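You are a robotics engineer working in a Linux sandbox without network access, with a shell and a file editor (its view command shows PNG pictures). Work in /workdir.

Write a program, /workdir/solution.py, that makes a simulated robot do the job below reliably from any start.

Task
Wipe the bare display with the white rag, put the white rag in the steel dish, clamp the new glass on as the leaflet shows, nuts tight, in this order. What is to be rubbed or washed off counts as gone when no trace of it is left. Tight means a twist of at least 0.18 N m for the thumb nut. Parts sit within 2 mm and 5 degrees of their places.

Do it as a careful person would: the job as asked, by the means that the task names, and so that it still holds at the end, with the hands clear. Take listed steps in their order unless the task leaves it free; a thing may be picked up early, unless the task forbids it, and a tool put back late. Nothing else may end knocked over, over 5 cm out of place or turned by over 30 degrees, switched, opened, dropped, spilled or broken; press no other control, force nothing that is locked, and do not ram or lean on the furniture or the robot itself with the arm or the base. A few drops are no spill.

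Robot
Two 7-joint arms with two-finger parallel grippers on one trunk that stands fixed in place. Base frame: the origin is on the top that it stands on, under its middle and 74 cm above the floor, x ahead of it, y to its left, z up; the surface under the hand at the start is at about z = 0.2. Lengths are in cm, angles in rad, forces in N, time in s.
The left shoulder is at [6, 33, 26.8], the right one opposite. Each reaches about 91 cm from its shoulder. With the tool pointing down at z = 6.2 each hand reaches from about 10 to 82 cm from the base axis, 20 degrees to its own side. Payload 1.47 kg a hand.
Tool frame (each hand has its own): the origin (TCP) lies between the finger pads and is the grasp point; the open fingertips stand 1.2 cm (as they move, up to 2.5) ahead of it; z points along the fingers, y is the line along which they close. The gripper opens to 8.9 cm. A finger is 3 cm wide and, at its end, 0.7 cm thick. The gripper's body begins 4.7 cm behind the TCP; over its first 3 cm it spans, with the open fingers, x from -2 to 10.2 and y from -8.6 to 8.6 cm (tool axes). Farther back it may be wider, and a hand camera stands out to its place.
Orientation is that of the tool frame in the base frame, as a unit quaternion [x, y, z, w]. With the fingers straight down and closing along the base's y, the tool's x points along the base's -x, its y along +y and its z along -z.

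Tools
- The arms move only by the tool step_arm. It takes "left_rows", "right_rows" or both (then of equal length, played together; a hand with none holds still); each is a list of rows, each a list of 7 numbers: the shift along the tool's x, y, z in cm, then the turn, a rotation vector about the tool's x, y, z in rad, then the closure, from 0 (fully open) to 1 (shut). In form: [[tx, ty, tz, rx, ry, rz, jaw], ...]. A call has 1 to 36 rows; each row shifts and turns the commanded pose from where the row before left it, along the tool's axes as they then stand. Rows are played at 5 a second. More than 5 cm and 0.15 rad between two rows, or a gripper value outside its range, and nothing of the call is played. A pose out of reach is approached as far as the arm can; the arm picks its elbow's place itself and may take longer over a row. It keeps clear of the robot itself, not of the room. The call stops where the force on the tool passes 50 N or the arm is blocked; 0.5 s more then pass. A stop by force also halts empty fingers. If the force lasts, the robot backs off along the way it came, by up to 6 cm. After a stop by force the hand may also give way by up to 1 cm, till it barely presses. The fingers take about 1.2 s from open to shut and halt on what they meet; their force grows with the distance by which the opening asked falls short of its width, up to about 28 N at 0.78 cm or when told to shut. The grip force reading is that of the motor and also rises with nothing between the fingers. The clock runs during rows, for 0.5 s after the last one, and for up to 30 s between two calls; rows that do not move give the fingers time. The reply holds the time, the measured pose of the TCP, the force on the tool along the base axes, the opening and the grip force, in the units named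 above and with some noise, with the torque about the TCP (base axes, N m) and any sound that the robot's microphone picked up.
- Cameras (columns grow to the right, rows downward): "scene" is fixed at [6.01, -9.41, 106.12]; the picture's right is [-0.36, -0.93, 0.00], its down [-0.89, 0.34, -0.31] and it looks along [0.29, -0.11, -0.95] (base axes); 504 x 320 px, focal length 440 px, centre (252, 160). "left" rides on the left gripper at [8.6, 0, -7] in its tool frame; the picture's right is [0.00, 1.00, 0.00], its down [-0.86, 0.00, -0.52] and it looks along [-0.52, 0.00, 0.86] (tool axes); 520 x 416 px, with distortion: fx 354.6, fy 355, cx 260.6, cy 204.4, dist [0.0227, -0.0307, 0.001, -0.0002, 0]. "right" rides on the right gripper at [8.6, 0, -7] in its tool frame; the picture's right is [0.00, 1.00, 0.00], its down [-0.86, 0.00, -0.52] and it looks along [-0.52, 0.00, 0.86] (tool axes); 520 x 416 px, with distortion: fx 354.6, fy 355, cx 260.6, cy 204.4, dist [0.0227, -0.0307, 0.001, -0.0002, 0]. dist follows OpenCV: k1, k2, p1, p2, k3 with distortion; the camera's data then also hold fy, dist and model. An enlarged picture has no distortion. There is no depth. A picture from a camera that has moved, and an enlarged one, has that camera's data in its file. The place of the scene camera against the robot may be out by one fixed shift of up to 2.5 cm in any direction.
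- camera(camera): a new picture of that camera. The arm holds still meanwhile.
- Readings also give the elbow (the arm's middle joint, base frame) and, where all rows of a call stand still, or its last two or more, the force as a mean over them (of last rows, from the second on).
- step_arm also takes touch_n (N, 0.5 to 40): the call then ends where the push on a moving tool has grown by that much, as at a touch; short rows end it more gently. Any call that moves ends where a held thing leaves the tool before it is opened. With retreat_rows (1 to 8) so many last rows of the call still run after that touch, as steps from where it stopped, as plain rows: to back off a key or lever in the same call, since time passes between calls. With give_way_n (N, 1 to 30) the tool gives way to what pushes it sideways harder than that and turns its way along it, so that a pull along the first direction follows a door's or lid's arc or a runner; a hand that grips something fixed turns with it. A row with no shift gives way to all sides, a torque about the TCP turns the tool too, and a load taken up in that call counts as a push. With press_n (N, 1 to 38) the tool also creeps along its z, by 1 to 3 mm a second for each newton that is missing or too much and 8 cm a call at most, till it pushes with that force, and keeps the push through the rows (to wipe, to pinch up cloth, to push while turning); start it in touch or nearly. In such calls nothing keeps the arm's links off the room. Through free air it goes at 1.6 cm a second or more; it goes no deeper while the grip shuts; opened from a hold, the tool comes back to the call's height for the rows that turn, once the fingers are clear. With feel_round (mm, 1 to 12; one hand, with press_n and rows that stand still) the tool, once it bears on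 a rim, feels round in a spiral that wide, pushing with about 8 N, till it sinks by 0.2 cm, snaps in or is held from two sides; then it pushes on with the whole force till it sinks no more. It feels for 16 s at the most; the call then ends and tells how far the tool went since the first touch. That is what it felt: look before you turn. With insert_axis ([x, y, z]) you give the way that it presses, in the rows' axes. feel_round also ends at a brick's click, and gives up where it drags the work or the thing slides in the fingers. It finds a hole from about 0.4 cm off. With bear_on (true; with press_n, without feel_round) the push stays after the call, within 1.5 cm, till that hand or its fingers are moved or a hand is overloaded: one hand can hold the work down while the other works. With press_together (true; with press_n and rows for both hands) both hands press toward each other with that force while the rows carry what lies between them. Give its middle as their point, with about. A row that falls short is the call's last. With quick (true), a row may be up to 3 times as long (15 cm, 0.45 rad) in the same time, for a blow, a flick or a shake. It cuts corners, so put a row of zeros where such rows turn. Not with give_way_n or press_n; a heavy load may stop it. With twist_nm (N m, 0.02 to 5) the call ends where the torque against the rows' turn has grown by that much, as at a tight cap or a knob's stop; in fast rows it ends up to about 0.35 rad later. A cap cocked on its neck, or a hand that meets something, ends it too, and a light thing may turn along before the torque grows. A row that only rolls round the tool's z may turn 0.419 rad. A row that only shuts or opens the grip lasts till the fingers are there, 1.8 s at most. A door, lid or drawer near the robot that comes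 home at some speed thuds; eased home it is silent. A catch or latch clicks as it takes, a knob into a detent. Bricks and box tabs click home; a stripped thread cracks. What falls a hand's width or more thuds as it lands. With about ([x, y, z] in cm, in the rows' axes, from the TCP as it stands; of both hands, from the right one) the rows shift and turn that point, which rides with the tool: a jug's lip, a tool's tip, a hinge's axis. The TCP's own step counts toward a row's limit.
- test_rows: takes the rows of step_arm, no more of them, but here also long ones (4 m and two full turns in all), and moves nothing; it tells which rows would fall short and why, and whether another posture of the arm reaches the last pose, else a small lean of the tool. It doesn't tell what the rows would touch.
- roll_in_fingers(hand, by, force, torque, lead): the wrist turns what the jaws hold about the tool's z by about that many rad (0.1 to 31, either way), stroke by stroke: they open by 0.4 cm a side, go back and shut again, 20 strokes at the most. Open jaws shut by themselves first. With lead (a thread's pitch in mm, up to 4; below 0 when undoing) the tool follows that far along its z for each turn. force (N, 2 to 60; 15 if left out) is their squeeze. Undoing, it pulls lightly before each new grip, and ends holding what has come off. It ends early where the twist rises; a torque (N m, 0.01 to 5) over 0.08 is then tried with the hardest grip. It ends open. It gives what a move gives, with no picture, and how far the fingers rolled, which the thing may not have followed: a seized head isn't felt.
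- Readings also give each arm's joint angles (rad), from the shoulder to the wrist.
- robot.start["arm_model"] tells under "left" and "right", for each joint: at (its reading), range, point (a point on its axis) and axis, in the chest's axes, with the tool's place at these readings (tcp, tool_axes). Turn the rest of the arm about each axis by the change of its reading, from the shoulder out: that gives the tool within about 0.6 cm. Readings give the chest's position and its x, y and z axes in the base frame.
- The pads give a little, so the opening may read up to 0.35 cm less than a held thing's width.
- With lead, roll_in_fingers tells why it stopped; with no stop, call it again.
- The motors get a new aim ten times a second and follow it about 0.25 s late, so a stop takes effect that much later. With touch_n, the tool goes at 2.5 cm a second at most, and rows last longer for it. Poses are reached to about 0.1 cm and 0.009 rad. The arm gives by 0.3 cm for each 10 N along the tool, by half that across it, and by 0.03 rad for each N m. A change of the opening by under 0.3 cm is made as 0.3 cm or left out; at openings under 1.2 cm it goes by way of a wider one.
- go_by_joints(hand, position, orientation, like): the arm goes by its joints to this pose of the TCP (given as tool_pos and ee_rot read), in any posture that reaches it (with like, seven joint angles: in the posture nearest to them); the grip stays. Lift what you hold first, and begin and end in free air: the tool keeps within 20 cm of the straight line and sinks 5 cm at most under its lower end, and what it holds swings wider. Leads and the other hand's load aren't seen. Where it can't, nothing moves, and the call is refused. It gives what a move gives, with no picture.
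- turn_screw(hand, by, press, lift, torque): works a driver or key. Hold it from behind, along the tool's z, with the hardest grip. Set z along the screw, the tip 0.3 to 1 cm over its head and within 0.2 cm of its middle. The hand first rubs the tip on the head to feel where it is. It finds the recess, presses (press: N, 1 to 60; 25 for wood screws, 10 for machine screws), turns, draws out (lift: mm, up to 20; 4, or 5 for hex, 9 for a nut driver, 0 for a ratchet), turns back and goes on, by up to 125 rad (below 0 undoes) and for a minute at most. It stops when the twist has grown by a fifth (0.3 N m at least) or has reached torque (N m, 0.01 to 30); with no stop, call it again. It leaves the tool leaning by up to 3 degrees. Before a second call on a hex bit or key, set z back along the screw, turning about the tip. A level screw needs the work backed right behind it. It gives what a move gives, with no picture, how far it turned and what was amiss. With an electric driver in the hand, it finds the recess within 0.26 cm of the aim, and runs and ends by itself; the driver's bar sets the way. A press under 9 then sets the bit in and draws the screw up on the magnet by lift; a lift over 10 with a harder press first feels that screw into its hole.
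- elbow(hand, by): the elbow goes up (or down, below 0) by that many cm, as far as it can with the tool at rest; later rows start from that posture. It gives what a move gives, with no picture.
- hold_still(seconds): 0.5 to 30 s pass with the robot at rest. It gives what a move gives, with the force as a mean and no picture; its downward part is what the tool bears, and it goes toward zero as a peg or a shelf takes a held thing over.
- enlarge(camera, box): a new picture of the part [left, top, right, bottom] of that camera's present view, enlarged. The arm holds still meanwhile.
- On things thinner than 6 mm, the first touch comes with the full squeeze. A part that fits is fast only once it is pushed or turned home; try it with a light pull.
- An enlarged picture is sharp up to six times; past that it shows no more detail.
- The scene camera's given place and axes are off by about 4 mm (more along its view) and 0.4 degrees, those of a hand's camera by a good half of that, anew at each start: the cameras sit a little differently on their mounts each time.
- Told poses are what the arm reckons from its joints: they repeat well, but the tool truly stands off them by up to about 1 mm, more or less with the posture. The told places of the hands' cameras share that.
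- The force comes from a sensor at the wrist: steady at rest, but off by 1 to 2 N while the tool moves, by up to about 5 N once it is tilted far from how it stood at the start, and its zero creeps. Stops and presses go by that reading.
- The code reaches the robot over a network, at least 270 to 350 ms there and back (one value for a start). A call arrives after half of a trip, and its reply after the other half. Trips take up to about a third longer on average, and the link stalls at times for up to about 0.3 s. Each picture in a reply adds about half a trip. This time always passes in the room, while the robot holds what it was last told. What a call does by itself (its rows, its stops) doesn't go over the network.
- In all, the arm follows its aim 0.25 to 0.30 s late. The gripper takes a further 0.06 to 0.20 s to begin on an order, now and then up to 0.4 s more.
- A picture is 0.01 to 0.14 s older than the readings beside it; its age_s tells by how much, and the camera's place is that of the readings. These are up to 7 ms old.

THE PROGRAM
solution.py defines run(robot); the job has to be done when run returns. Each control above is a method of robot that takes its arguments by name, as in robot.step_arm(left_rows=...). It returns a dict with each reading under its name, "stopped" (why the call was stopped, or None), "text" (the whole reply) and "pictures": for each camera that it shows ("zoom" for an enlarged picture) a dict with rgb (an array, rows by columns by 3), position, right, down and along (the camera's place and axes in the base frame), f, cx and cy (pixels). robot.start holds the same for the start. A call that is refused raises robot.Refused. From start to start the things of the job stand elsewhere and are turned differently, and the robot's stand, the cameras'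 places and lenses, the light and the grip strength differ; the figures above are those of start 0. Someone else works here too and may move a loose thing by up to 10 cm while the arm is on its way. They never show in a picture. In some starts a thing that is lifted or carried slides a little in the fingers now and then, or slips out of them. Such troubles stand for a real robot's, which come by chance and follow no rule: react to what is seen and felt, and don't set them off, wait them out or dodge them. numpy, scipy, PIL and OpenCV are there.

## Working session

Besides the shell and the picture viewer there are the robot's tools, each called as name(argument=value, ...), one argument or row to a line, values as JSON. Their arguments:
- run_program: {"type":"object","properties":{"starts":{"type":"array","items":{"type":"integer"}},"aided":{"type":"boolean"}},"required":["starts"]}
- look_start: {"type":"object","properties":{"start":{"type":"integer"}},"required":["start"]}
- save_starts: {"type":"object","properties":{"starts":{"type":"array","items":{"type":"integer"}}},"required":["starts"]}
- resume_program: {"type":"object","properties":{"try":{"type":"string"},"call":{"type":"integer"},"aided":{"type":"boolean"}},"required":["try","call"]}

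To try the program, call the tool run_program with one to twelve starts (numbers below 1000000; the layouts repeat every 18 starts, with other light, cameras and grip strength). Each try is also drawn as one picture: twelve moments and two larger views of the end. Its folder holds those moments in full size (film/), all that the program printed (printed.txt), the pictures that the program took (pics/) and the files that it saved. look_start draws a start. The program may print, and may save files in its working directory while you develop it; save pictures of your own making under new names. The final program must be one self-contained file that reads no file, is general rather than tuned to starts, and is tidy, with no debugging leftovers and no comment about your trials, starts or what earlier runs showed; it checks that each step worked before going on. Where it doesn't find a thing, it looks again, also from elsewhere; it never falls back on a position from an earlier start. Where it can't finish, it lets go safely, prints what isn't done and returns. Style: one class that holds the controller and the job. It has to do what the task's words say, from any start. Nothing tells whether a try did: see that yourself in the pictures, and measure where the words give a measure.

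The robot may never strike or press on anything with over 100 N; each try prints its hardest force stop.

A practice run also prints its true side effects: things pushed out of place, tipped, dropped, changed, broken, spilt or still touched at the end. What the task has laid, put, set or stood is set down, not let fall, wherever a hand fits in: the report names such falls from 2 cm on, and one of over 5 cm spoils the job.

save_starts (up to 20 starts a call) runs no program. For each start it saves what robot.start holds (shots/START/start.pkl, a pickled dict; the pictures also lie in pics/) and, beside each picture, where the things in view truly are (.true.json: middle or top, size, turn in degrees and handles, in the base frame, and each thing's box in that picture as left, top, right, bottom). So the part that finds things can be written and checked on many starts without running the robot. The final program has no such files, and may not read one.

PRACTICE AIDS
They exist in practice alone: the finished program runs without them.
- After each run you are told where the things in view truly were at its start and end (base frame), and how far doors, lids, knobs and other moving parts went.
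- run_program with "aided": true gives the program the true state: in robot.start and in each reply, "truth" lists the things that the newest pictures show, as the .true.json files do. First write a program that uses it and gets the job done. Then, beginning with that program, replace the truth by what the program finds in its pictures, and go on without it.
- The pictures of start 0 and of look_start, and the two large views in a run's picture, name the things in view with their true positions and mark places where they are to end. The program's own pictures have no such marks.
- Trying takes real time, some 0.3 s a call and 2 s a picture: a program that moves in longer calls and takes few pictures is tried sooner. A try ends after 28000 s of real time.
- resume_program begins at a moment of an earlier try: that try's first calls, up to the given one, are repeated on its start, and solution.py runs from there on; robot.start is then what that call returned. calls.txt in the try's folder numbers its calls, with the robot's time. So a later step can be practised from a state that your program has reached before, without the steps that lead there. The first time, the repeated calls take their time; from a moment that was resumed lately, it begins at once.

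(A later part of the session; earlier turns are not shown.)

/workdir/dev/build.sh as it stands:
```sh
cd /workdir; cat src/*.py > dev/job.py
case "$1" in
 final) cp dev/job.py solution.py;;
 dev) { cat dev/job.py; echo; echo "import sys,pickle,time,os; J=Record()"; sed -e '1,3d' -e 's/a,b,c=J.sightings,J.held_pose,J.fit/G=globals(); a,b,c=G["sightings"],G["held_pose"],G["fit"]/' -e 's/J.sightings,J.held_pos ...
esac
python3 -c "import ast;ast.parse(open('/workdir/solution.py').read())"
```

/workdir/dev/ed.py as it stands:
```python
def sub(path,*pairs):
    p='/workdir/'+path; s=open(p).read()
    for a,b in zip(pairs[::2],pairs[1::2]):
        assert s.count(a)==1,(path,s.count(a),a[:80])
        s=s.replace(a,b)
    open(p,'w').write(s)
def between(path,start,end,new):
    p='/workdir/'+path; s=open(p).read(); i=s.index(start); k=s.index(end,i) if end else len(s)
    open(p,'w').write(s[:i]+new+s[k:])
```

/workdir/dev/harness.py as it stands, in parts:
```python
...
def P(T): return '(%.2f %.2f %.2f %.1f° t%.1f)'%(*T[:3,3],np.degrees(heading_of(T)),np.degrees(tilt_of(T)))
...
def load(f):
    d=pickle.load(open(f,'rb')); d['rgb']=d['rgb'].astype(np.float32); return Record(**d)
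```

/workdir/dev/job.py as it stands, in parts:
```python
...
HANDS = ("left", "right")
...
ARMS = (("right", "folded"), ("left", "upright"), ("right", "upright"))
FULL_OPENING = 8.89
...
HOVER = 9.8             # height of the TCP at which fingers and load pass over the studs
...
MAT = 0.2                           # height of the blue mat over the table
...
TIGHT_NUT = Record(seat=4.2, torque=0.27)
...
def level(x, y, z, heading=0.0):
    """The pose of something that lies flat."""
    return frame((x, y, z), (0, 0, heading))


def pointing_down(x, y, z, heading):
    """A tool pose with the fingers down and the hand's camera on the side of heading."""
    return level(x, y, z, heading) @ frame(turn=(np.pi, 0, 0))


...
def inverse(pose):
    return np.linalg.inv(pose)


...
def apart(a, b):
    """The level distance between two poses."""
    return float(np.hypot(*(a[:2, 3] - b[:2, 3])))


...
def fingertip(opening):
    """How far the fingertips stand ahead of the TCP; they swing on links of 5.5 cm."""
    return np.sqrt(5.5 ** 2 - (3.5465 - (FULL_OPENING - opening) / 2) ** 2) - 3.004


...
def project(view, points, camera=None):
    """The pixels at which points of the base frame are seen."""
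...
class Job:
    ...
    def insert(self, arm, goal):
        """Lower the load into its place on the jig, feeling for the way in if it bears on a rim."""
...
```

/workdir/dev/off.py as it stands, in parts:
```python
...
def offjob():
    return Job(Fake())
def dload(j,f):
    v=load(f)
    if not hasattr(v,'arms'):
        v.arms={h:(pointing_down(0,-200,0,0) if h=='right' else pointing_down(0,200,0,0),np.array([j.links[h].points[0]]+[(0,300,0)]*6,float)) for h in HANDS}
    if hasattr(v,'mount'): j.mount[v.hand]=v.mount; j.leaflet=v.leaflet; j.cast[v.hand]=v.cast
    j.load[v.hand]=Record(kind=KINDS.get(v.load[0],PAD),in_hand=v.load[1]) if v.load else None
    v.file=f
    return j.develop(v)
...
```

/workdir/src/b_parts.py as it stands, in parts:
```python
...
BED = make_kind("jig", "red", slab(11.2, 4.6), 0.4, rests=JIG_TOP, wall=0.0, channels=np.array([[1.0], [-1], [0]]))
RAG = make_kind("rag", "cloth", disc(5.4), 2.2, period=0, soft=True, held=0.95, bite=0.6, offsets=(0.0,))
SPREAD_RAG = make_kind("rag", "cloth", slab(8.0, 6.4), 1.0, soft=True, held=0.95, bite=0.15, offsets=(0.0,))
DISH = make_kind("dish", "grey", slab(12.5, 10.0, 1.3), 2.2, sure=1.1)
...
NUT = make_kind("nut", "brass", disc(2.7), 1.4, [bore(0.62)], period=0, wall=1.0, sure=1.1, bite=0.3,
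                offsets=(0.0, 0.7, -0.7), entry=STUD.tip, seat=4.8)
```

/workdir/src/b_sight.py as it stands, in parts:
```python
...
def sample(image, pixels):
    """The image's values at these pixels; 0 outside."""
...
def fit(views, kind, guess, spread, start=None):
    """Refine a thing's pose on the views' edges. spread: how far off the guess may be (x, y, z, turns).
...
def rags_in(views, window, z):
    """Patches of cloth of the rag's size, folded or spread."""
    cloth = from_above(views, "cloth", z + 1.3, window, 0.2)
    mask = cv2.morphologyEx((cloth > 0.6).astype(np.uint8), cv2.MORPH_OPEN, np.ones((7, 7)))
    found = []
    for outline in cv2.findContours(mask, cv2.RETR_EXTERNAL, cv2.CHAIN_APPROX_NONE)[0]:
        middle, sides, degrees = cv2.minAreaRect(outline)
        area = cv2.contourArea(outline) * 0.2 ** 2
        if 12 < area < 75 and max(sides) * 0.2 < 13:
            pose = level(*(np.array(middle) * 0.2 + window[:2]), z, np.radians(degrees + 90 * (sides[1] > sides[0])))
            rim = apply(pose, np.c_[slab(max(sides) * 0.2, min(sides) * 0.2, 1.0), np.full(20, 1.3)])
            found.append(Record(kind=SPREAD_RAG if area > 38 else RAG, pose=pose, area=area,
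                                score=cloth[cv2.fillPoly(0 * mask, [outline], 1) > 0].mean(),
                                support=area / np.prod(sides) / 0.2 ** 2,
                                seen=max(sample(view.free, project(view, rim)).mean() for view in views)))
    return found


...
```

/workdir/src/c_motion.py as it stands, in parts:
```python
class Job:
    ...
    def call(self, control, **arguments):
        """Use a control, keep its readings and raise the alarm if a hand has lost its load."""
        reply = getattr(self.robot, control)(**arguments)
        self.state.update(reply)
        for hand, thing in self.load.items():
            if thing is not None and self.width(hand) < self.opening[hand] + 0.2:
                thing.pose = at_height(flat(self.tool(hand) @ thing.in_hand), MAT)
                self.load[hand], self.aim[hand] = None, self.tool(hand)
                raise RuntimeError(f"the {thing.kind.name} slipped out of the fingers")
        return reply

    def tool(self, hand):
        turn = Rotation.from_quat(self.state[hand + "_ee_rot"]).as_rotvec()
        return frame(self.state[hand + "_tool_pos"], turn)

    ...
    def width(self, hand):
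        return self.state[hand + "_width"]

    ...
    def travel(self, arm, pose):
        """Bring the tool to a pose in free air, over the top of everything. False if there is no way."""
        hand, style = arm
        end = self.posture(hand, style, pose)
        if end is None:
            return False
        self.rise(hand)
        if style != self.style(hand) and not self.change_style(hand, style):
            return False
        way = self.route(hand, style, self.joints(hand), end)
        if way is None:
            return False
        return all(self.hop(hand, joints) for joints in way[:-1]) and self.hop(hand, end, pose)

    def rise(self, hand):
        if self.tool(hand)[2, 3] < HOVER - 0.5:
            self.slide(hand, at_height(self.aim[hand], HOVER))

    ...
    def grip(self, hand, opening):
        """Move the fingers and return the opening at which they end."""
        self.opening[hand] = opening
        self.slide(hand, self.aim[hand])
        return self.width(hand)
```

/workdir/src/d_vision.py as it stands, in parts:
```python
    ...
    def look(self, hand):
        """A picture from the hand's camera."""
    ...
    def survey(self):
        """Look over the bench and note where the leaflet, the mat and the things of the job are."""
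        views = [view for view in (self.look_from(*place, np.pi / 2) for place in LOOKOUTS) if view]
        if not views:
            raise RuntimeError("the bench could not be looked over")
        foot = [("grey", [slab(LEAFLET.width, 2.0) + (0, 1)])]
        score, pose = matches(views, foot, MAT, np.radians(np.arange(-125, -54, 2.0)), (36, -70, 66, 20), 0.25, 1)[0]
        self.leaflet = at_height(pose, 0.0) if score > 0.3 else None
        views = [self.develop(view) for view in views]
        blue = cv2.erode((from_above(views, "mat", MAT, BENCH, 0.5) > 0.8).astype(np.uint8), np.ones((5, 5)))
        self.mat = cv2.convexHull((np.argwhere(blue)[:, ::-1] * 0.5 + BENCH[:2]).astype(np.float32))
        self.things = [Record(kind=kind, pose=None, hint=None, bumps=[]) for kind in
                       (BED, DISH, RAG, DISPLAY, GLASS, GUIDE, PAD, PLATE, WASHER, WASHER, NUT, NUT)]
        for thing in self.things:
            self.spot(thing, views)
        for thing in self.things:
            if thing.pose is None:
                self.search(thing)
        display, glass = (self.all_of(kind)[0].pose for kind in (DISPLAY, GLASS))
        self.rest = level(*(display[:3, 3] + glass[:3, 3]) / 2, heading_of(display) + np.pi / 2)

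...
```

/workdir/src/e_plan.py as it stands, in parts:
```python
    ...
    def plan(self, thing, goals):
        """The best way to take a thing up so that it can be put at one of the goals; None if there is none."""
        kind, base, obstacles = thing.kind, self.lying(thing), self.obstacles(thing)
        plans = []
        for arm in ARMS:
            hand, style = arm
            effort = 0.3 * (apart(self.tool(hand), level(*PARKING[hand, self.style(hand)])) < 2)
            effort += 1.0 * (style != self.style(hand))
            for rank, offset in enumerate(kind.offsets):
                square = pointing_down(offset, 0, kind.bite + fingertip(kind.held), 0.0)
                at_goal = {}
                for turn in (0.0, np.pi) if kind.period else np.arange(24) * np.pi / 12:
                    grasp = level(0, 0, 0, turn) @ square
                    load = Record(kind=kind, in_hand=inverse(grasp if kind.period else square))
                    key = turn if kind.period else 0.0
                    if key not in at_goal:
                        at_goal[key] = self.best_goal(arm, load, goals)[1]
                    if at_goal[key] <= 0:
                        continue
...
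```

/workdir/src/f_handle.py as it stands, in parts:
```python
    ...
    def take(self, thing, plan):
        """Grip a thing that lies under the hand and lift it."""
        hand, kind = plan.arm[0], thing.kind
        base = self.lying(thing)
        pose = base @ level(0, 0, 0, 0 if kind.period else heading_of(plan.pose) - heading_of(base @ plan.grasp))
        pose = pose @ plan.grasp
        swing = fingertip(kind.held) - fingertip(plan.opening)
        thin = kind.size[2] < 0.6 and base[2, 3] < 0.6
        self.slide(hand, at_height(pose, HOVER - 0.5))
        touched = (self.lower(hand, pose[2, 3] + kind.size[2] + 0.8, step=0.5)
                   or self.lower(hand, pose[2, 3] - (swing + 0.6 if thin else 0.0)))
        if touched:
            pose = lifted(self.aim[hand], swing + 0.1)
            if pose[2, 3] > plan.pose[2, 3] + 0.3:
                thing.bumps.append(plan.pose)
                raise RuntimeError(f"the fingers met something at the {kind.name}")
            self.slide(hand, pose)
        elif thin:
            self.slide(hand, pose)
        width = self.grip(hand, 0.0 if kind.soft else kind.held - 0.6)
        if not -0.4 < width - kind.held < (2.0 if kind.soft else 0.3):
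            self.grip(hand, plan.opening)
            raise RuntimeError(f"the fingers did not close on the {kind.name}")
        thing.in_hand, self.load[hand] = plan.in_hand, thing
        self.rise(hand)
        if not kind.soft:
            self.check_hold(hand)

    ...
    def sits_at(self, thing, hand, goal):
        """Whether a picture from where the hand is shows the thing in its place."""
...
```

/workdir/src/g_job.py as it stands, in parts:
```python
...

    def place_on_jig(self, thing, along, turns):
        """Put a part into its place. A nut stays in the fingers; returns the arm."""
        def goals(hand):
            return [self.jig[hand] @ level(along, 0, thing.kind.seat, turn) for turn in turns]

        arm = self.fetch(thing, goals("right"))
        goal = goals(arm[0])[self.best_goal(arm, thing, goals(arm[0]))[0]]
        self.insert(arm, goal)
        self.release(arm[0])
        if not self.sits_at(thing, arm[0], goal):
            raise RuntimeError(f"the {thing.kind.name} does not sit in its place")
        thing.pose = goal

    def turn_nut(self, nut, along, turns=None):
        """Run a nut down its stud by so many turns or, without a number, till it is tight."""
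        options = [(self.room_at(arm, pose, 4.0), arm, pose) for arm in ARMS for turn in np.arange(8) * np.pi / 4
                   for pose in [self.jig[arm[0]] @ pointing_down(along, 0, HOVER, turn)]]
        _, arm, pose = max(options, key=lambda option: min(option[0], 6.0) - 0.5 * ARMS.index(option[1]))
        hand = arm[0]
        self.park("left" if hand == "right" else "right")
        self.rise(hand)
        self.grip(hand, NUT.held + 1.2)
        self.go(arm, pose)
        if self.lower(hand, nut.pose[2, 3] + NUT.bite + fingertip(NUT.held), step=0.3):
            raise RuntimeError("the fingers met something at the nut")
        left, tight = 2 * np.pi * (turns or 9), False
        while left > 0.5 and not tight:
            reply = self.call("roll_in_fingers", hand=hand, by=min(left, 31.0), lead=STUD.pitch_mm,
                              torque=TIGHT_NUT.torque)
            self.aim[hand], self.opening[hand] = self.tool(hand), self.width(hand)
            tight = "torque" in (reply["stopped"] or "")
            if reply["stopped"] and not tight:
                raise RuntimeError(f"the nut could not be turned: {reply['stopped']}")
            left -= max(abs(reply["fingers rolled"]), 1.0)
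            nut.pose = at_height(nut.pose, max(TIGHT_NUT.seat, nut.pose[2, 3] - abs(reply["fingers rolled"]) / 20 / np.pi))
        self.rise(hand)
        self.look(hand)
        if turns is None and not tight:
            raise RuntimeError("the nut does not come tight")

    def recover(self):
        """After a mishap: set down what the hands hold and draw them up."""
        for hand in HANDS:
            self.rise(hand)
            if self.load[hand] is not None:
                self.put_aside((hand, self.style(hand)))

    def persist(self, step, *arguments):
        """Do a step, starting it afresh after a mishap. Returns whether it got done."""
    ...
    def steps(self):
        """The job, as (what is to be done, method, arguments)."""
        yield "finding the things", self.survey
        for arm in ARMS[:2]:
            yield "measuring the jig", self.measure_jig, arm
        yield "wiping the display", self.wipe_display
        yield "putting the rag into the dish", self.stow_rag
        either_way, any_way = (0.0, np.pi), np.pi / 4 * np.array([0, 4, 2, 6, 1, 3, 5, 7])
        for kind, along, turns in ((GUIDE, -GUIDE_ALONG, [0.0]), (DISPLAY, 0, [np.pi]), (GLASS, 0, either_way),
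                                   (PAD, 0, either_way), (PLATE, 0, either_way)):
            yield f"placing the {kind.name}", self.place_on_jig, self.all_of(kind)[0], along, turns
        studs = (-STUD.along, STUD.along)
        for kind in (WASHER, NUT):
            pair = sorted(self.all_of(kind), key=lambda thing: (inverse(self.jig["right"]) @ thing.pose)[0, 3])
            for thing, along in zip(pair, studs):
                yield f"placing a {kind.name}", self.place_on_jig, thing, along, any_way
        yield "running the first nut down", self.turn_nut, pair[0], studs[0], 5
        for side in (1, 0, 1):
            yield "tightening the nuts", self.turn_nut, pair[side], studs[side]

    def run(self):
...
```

```bash
cd /workdir && python3 - <<'E'
import sys; sys.path.insert(0,'dev')
from ed import *
sub('src/b_sight.py','''kind=SPREAD_RAG if area > 38 else RAG''','''kind=SPREAD_RAG if area > 31 else RAG''',
'''                                seen=max(sample(view.free, project(view, rim)).mean() for view in views)))
    return found
''','''                                seen=max(sample(view.free, project(view, rim)).mean() for view in views)))
    return [patch for patch in found if patch.seen > 0.7]
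''')
sub('src/b_parts.py','period=0, soft=True, held=0.95, bite=0.6, offsets=(0.0,))','period=0, soft=True, sure=1.6, held=0.95, bite=0.6, offsets=(0.0,))',
'1.0, soft=True, held=0.95, bite=0.15','1.0, soft=True, sure=1.6, held=0.95, bite=0.15')
E
sh dev/build.sh && cd dev && python3 w3.py 2>&1 | cut -c1-250
cat > t1.py <<'E'
from off import *
j=offjob()
for f in sorted(glob.glob('/workdir/runs/021_start12/v06*.pkl')):
    v=dload(j,f)
    for along in(-9.6,9.6):
        g=v.jig@level(along,0,4.2)
        if apart(g,v.tool)<3:
            s=fit([v],NUT,g,(0.3,0.3,0.2,0.03,0.03,0.03)); print(f[-24:],P(inverse(g)@s.pose),s.support,s.seen,[t.get('foot_top_z') for t in v.now if t['name']=='thumb nut'])
E
python3 t1.py
```

```text
_start13 ['0.2 0.95+0.92/1.00 a19', '0.4 1.00+0.87/1.00 a21']
7_start7 ['0.2 0.98+0.91/1.00 a16', '0.1 1.00+0.85/1.00 a25']
8_start0 ['0.3 0.96+0.91/1.00 a18', '0.2 1.00+0.93/1.00 a21']
8_start1 ['0.4 0.97+0.94/1.00 a19', '0.4 1.00+0.94/1.00 a22']
_start12 ['0.4 0.97+0.91/1.00 a18', '0.8 0.99+0.87/1.00 a21']
_start14 ['0.6 0.97+0.91/1.00 a18', '0.8 1.00+0.94/1.00 a21']
_start15 ['0.5 0.97+0.92/1.00 a19', '0.2 1.00+0.97/1.00 a22']
_start17 ['0.9 0.97+0.94/1.00 a19', '0.4 1.00+0.96/1.00 a24']
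8_start2 ['0.6 0.96+0.94/1.00 a18', '0.8 1.00+0.91/1.00 a20']
8_start5 ['0.5 0.96+0.92/1.00 a18', '0.2 0.99+0.85/1.00 a23']
8_start6 ['0.5 0.98+0.95/1.00 a17', '0.3 0.99+0.96/1.00 a22']
8_start8 ['0.4 0.97+0.90/1.00 a18', '0.5 0.99+0.91/1.00 a23']
[('(-0.36 0.16 0.30 180.0° t0.0)', '0.99+0.88/1.00 a43')] ['0.77+0.77']
  smear [0.951, 0.067, 0.07] ['0.86 (-0.14 -0.00 -0.07 -0.2° t0.3)', '1.00 (-0.10 -0.02 -0.04 -0.5° t0.3)', '1.00 (-0.16 -0.02 -0.08 -0.4° t0.1)']
[('(-2.28 -0.47 0.30 175.6° t0.0)', '1.00+0.86/0.85 a41')] ['0.87+0.59']
  smear [0.856, 0.181, 0.364] ['1.00 (0.03 0.05 -0.13 -0.2° t0.3)', '0.92 (0.02 0.04 -0.12 -0.5° t0.3)', '0.99 (0.05 0.02 -0.10 -0.5° t0.3)']
[('(0.09 -0.63 0.30 169.7° t0.0)', '1.00+0.89/1.00 a39')] ['0.83+0.80']
  smear [0.891, 0.402, 0.428] ['0.92 (-0.05 -0.01 -0.07 0.6° t0.2)', '0.99 (-0.01 -0.02 -0.06 0.5° t0.1)', '0.99 (-0.01 -0.01 -0.05 0.4° t0.2)']
[('(0.71 -1.02 0.30 -175.6° t0.0)', '1.00+0.90/1.00 a38')] ['0.81+0.79']
  smear [0.933, 0.328, 0.323] ['0.96 (-0.07 0.01 -0.05 -0.5° t0.1)', '1.00 (-0.08 -0.03 -0.07 -0.7° t0.2)', '0.99 (-0.09 -0.05 -0.07 -0.6° t0.2)']
12/v060_nut_turn_nut.pkl (-0.08 -0.15 0.07 -0.0° t0.7) 0.6875 1.0 [[4.3, 5.7], [4.8, 6.2]]
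12/v061_nut_turn_nut.pkl (-0.14 0.08 0.03 -0.0° t0.3) 0.875 1.0 [[4.3, 5.7], [4.2, 5.6]]
12/v062_nut_turn_nut.pkl (0.01 -0.17 0.09 0.0° t0.9) 0.7708333333333334 1.0 [[4.2, 5.6], [4.2, 5.6]]
12/v063_nut_turn_nut.pkl (-0.02 0.05 0.15 0.0° t0.4) 0.9375 1.0 [[4.2, 5.6], [4.2, 5.6]]
```

```bash
cd /workdir && grep -n -A14 "place_on_jig glass" runs/021_start0/log.txt | cut -c1-190; grep -A22 "place_on_jig glass" runs/021_start7/log.txt | cut -c1-190
```

```text
56:[ 309.3|  772] == place_on_jig glass
57-[ 314.1|  778]   spot 33 glass 1.0 True (25.70 4.58 1.26 176.6° t0.0) 0.90+0.98/1.00 0.38+0.30/1.00 0.37+0.26/1.00 TRUE [25.8, 4.6] [1.3, 1.5] y-3.0 t0
58-[ 314.1|  778]   take ('right', 'folded') (25.81 4.58 3.36 -3.1° t0.0) open 7.1 merit 4.14
59-Mishap: the fingers did not close on the glass.
60-[ 328.9|  794]   spot 34 glass 1.0 True (25.70 4.58 1.25 176.6° t0.1) 0.91+0.99/1.00 0.38+0.28/1.00 0.37+0.27/1.00 TRUE [25.8, 4.6] [1.3, 1.5] y-3.0 t0
61-[ 328.9|  794]   take ('right', 'folded') (25.70 4.58 3.36 -3.4° t0.0) open 7.1 merit 4.20
62-Mishap: the fingers did not close on the glass.
63-[ 342.8|  809]   spot 35 glass 1.0 True (25.70 4.57 1.24 176.6° t0.1) 0.91+0.98/1.00 0.38+0.28/1.00 0.37+0.24/1.00 TRUE [25.8, 4.6] [1.3, 1.5] y-3.0 t0
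64-[ 342.8|  809]   take ('right', 'folded') (25.70 4.58 3.36 -3.4° t0.0) open 7.1 merit 4.20
65-Mishap: the fingers did not close on the glass.
66-[ 356.6|  824]   spot 36 glass 1.0 True (25.72 4.61 1.28 176.6° t0.1) 0.89+0.99/1.00 0.39+0.28/1.00 0.37+0.24/1.00 TRUE [25.8, 4.6] [1.3, 1.5] y-3.0 t0
67-[ 356.6|  824]   take ('right', 'folded') (25.70 4.57 3.36 -3.4° t0.0) open 7.1 merit 4.20
68-Mishap: the fingers did not close on the glass.
69-[ 370.3|  839]   spot 37 glass 1.0 True (25.70 4.60 1.27 176.5° t0.1) 0.90+0.99/1.00 0.38+0.29/1.00 0.37+0.25/1.00 TRUE [25.8, 4.6] [1.3, 1.5] y-3.0 t0
70-[ 370.3|  839]   take ('right', 'folded') (25.72 4.61 3.36 -3.4° t0.0) open 7.1 merit 4.20
[ 233.4|  642] == place_on_jig glass
[ 240.1|  650]   spot 27 glass 1.0 True (25.28 19.20 1.29 23.4° t0.3) 0.97+1.00/1.00 0.38+0.30/1.00 0.39+0.22/1.00 TRUE [25.2, 19.3] [1.3, 1.5] y23.0 t0
[ 240.1|  650]   take ('right', 'folded') (25.26 19.44 3.36 -156.5° t0.0) open 7.1 merit 4.10
Mishap: the fingers did not close on the glass.
[ 255.0|  667]   spot 28 glass 1.0 True (25.31 19.08 1.28 23.2° t0.3) 0.97+1.00/1.00 0.39+0.27/1.00 0.39+0.24/1.00 TRUE [25.3, 19.1] [1.3, 1.5] y23.0 t0
[ 255.0|  667]   take ('right', 'folded') (25.28 19.20 3.36 -156.6° t0.0) open 7.1 merit 4.20
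Mishap: the fingers did not close on the glass.
[ 270.7|  684]   spot 29 glass 1.0 True (25.33 19.04 1.24 23.2° t0.3) 0.97+1.00/1.00 0.39+0.29/1.00 0.38+0.22/1.00 TRUE [25.3, 19.1] [1.3, 1.5] y23.0 t0
[ 270.7|  684]   take ('right', 'folded') (25.31 19.08 3.36 -156.8° t0.0) open 7.1 merit 4.20
Mishap: the fingers did not close on the glass.
[ 285.8|  700]   spot 30 glass 1.0 True (25.35 19.06 1.27 23.2° t0.3) 0.97+1.00/1.00 0.39+0.28/1.00 0.39+0.24/1.00 TRUE [25.3, 19.1] [1.3, 1.5] y23.0 t0
[ 285.8|  700]   take ('right', 'folded') (25.33 19.04 3.36 -156.8° t0.0) open 7.1 merit 4.20
Mishap: the fingers did not close on the glass.
[ 300.8|  717]   spot 31 glass 1.0 True (25.38 18.97 1.27 23.1° t0.4) 0.97+1.00/1.00 0.38+0.27/1.00 0.39+0.21/1.00 TRUE [25.3, 19.1] [1.3, 1.5] y23.0 t0
[ 300.8|  717]   take ('right', 'folded') (25.35 19.06 3.36 -156.8° t0.0) open 7.1 merit 4.20
Mishap: the fingers did not close on the glass.
[ 315.6|  733]   spot 32 glass 1.0 True (25.40 19.12 1.28 23.3° t0.2) 0.97+1.00/1.00 0.39+0.29/1.00 0.38+0.22/1.00 TRUE [25.3, 19.2] [1.3, 1.5] y23.0 t0
[ 315.6|  733]   take ('right', 'folded') (25.38 18.97 3.36 -156.9° t0.0) open 7.1 merit 4.20
Mishap: the fingers did not close on the glass.
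[ 326.2|  743] == recover
[ 327.9|  745] == park
[ 327.9|  745] == park
Not done: placing the glass, and all that follows.
```

```bash
cd /workdir && python3 - <<'E'
import sys; sys.path.insert(0,'dev')
from ed import *
sub('src/c_motion.py','''        self.state.update(reply)
        for hand, thing in self.load.items():
            if thing is not None and self.width(hand) < self.opening[hand] + 0.2:
''','''        self.state.update(reply)
        left_tool = "left the tool" in (reply["stopped"] or "")
        for hand, thing in self.load.items():
            if thing is not None and (left_tool or self.width(hand) < self.opening[hand] + 0.2):
''')
sub('src/d_vision.py','hint=None, bumps=[])','hint=None, bumps=[], misses=0)')
sub('src/e_plan.py','''                square = pointing_down(offset, 0, kind.bite + fingertip(kind.held), 0.0)
''','''                square = pointing_down(offset, 0, bite + fingertip(kind.held), 0.0)
''','''        plans = []
        for arm in ARMS:
''','''        bite, plans = max(kind.bite - 0.12 * min(thing.misses, 2), MAT - base[2, 3] + 0.05), []
        for arm in ARMS:
''')
sub('src/f_handle.py','''            self.grip(hand, plan.opening)
            raise RuntimeError(f"the fingers did not close''','''            thing.misses += width < kind.held
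            self.grip(hand, plan.opening)
            raise RuntimeError(f"the fingers did not close''')
sub('src/g_job.py','''        self.rise(hand)
        self.look(hand)
        if turns is None and not tight:
            raise RuntimeError("the nut does not come tight")
''','''        self.rise(hand)
        if turns is None and not tight:
            raise RuntimeError("the nut does not come tight")
        return hand

    def secure_nut(self, nut, along):
        """Tighten a nut and see that it has come down onto its washer."""
        hand = self.turn_nut(nut, along)
        if not self.sits_at(nut, hand, self.jig[hand] @ level(along, 0, TIGHT_NUT.seat)):
            raise RuntimeError("the nut has not come down onto its washer")
''','''or, without a number, till it is tight."""''','''or, without a number, till it is tight; returns the hand."""''',
'''        for hand in HANDS:
            self.rise(hand)
            if self.load[hand] is not None:
''','''        for hand in HANDS:
            if self.load[hand] is None and self.tool(hand)[2, 3] < HOVER - 0.5:
                self.grip(hand, min(self.width(hand) + 0.4, FULL_OPENING))
            self.rise(hand)
            if self.load[hand] is not None:
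''','''        for side in (1, 0, 1):
            yield "tightening the nuts", self.turn_nut, pair[side], studs[side]
''','''        yield "running the second nut down", self.turn_nut, pair[1], studs[1]
        for nut, along in zip(pair, studs):
            yield "tightening the nuts", self.secure_nut, nut, along
''','''    def place_on_jig(self, thing, along, turns):
        """Put a part into its place. A nut stays in the fingers; returns the arm."""''','''    def place_on_jig(self, thing, along, turns):
        """Put a part into its place on the jig's axis, with one of these turns."""''')
E
sh dev/build.sh dev
```

```text
(no output)
```

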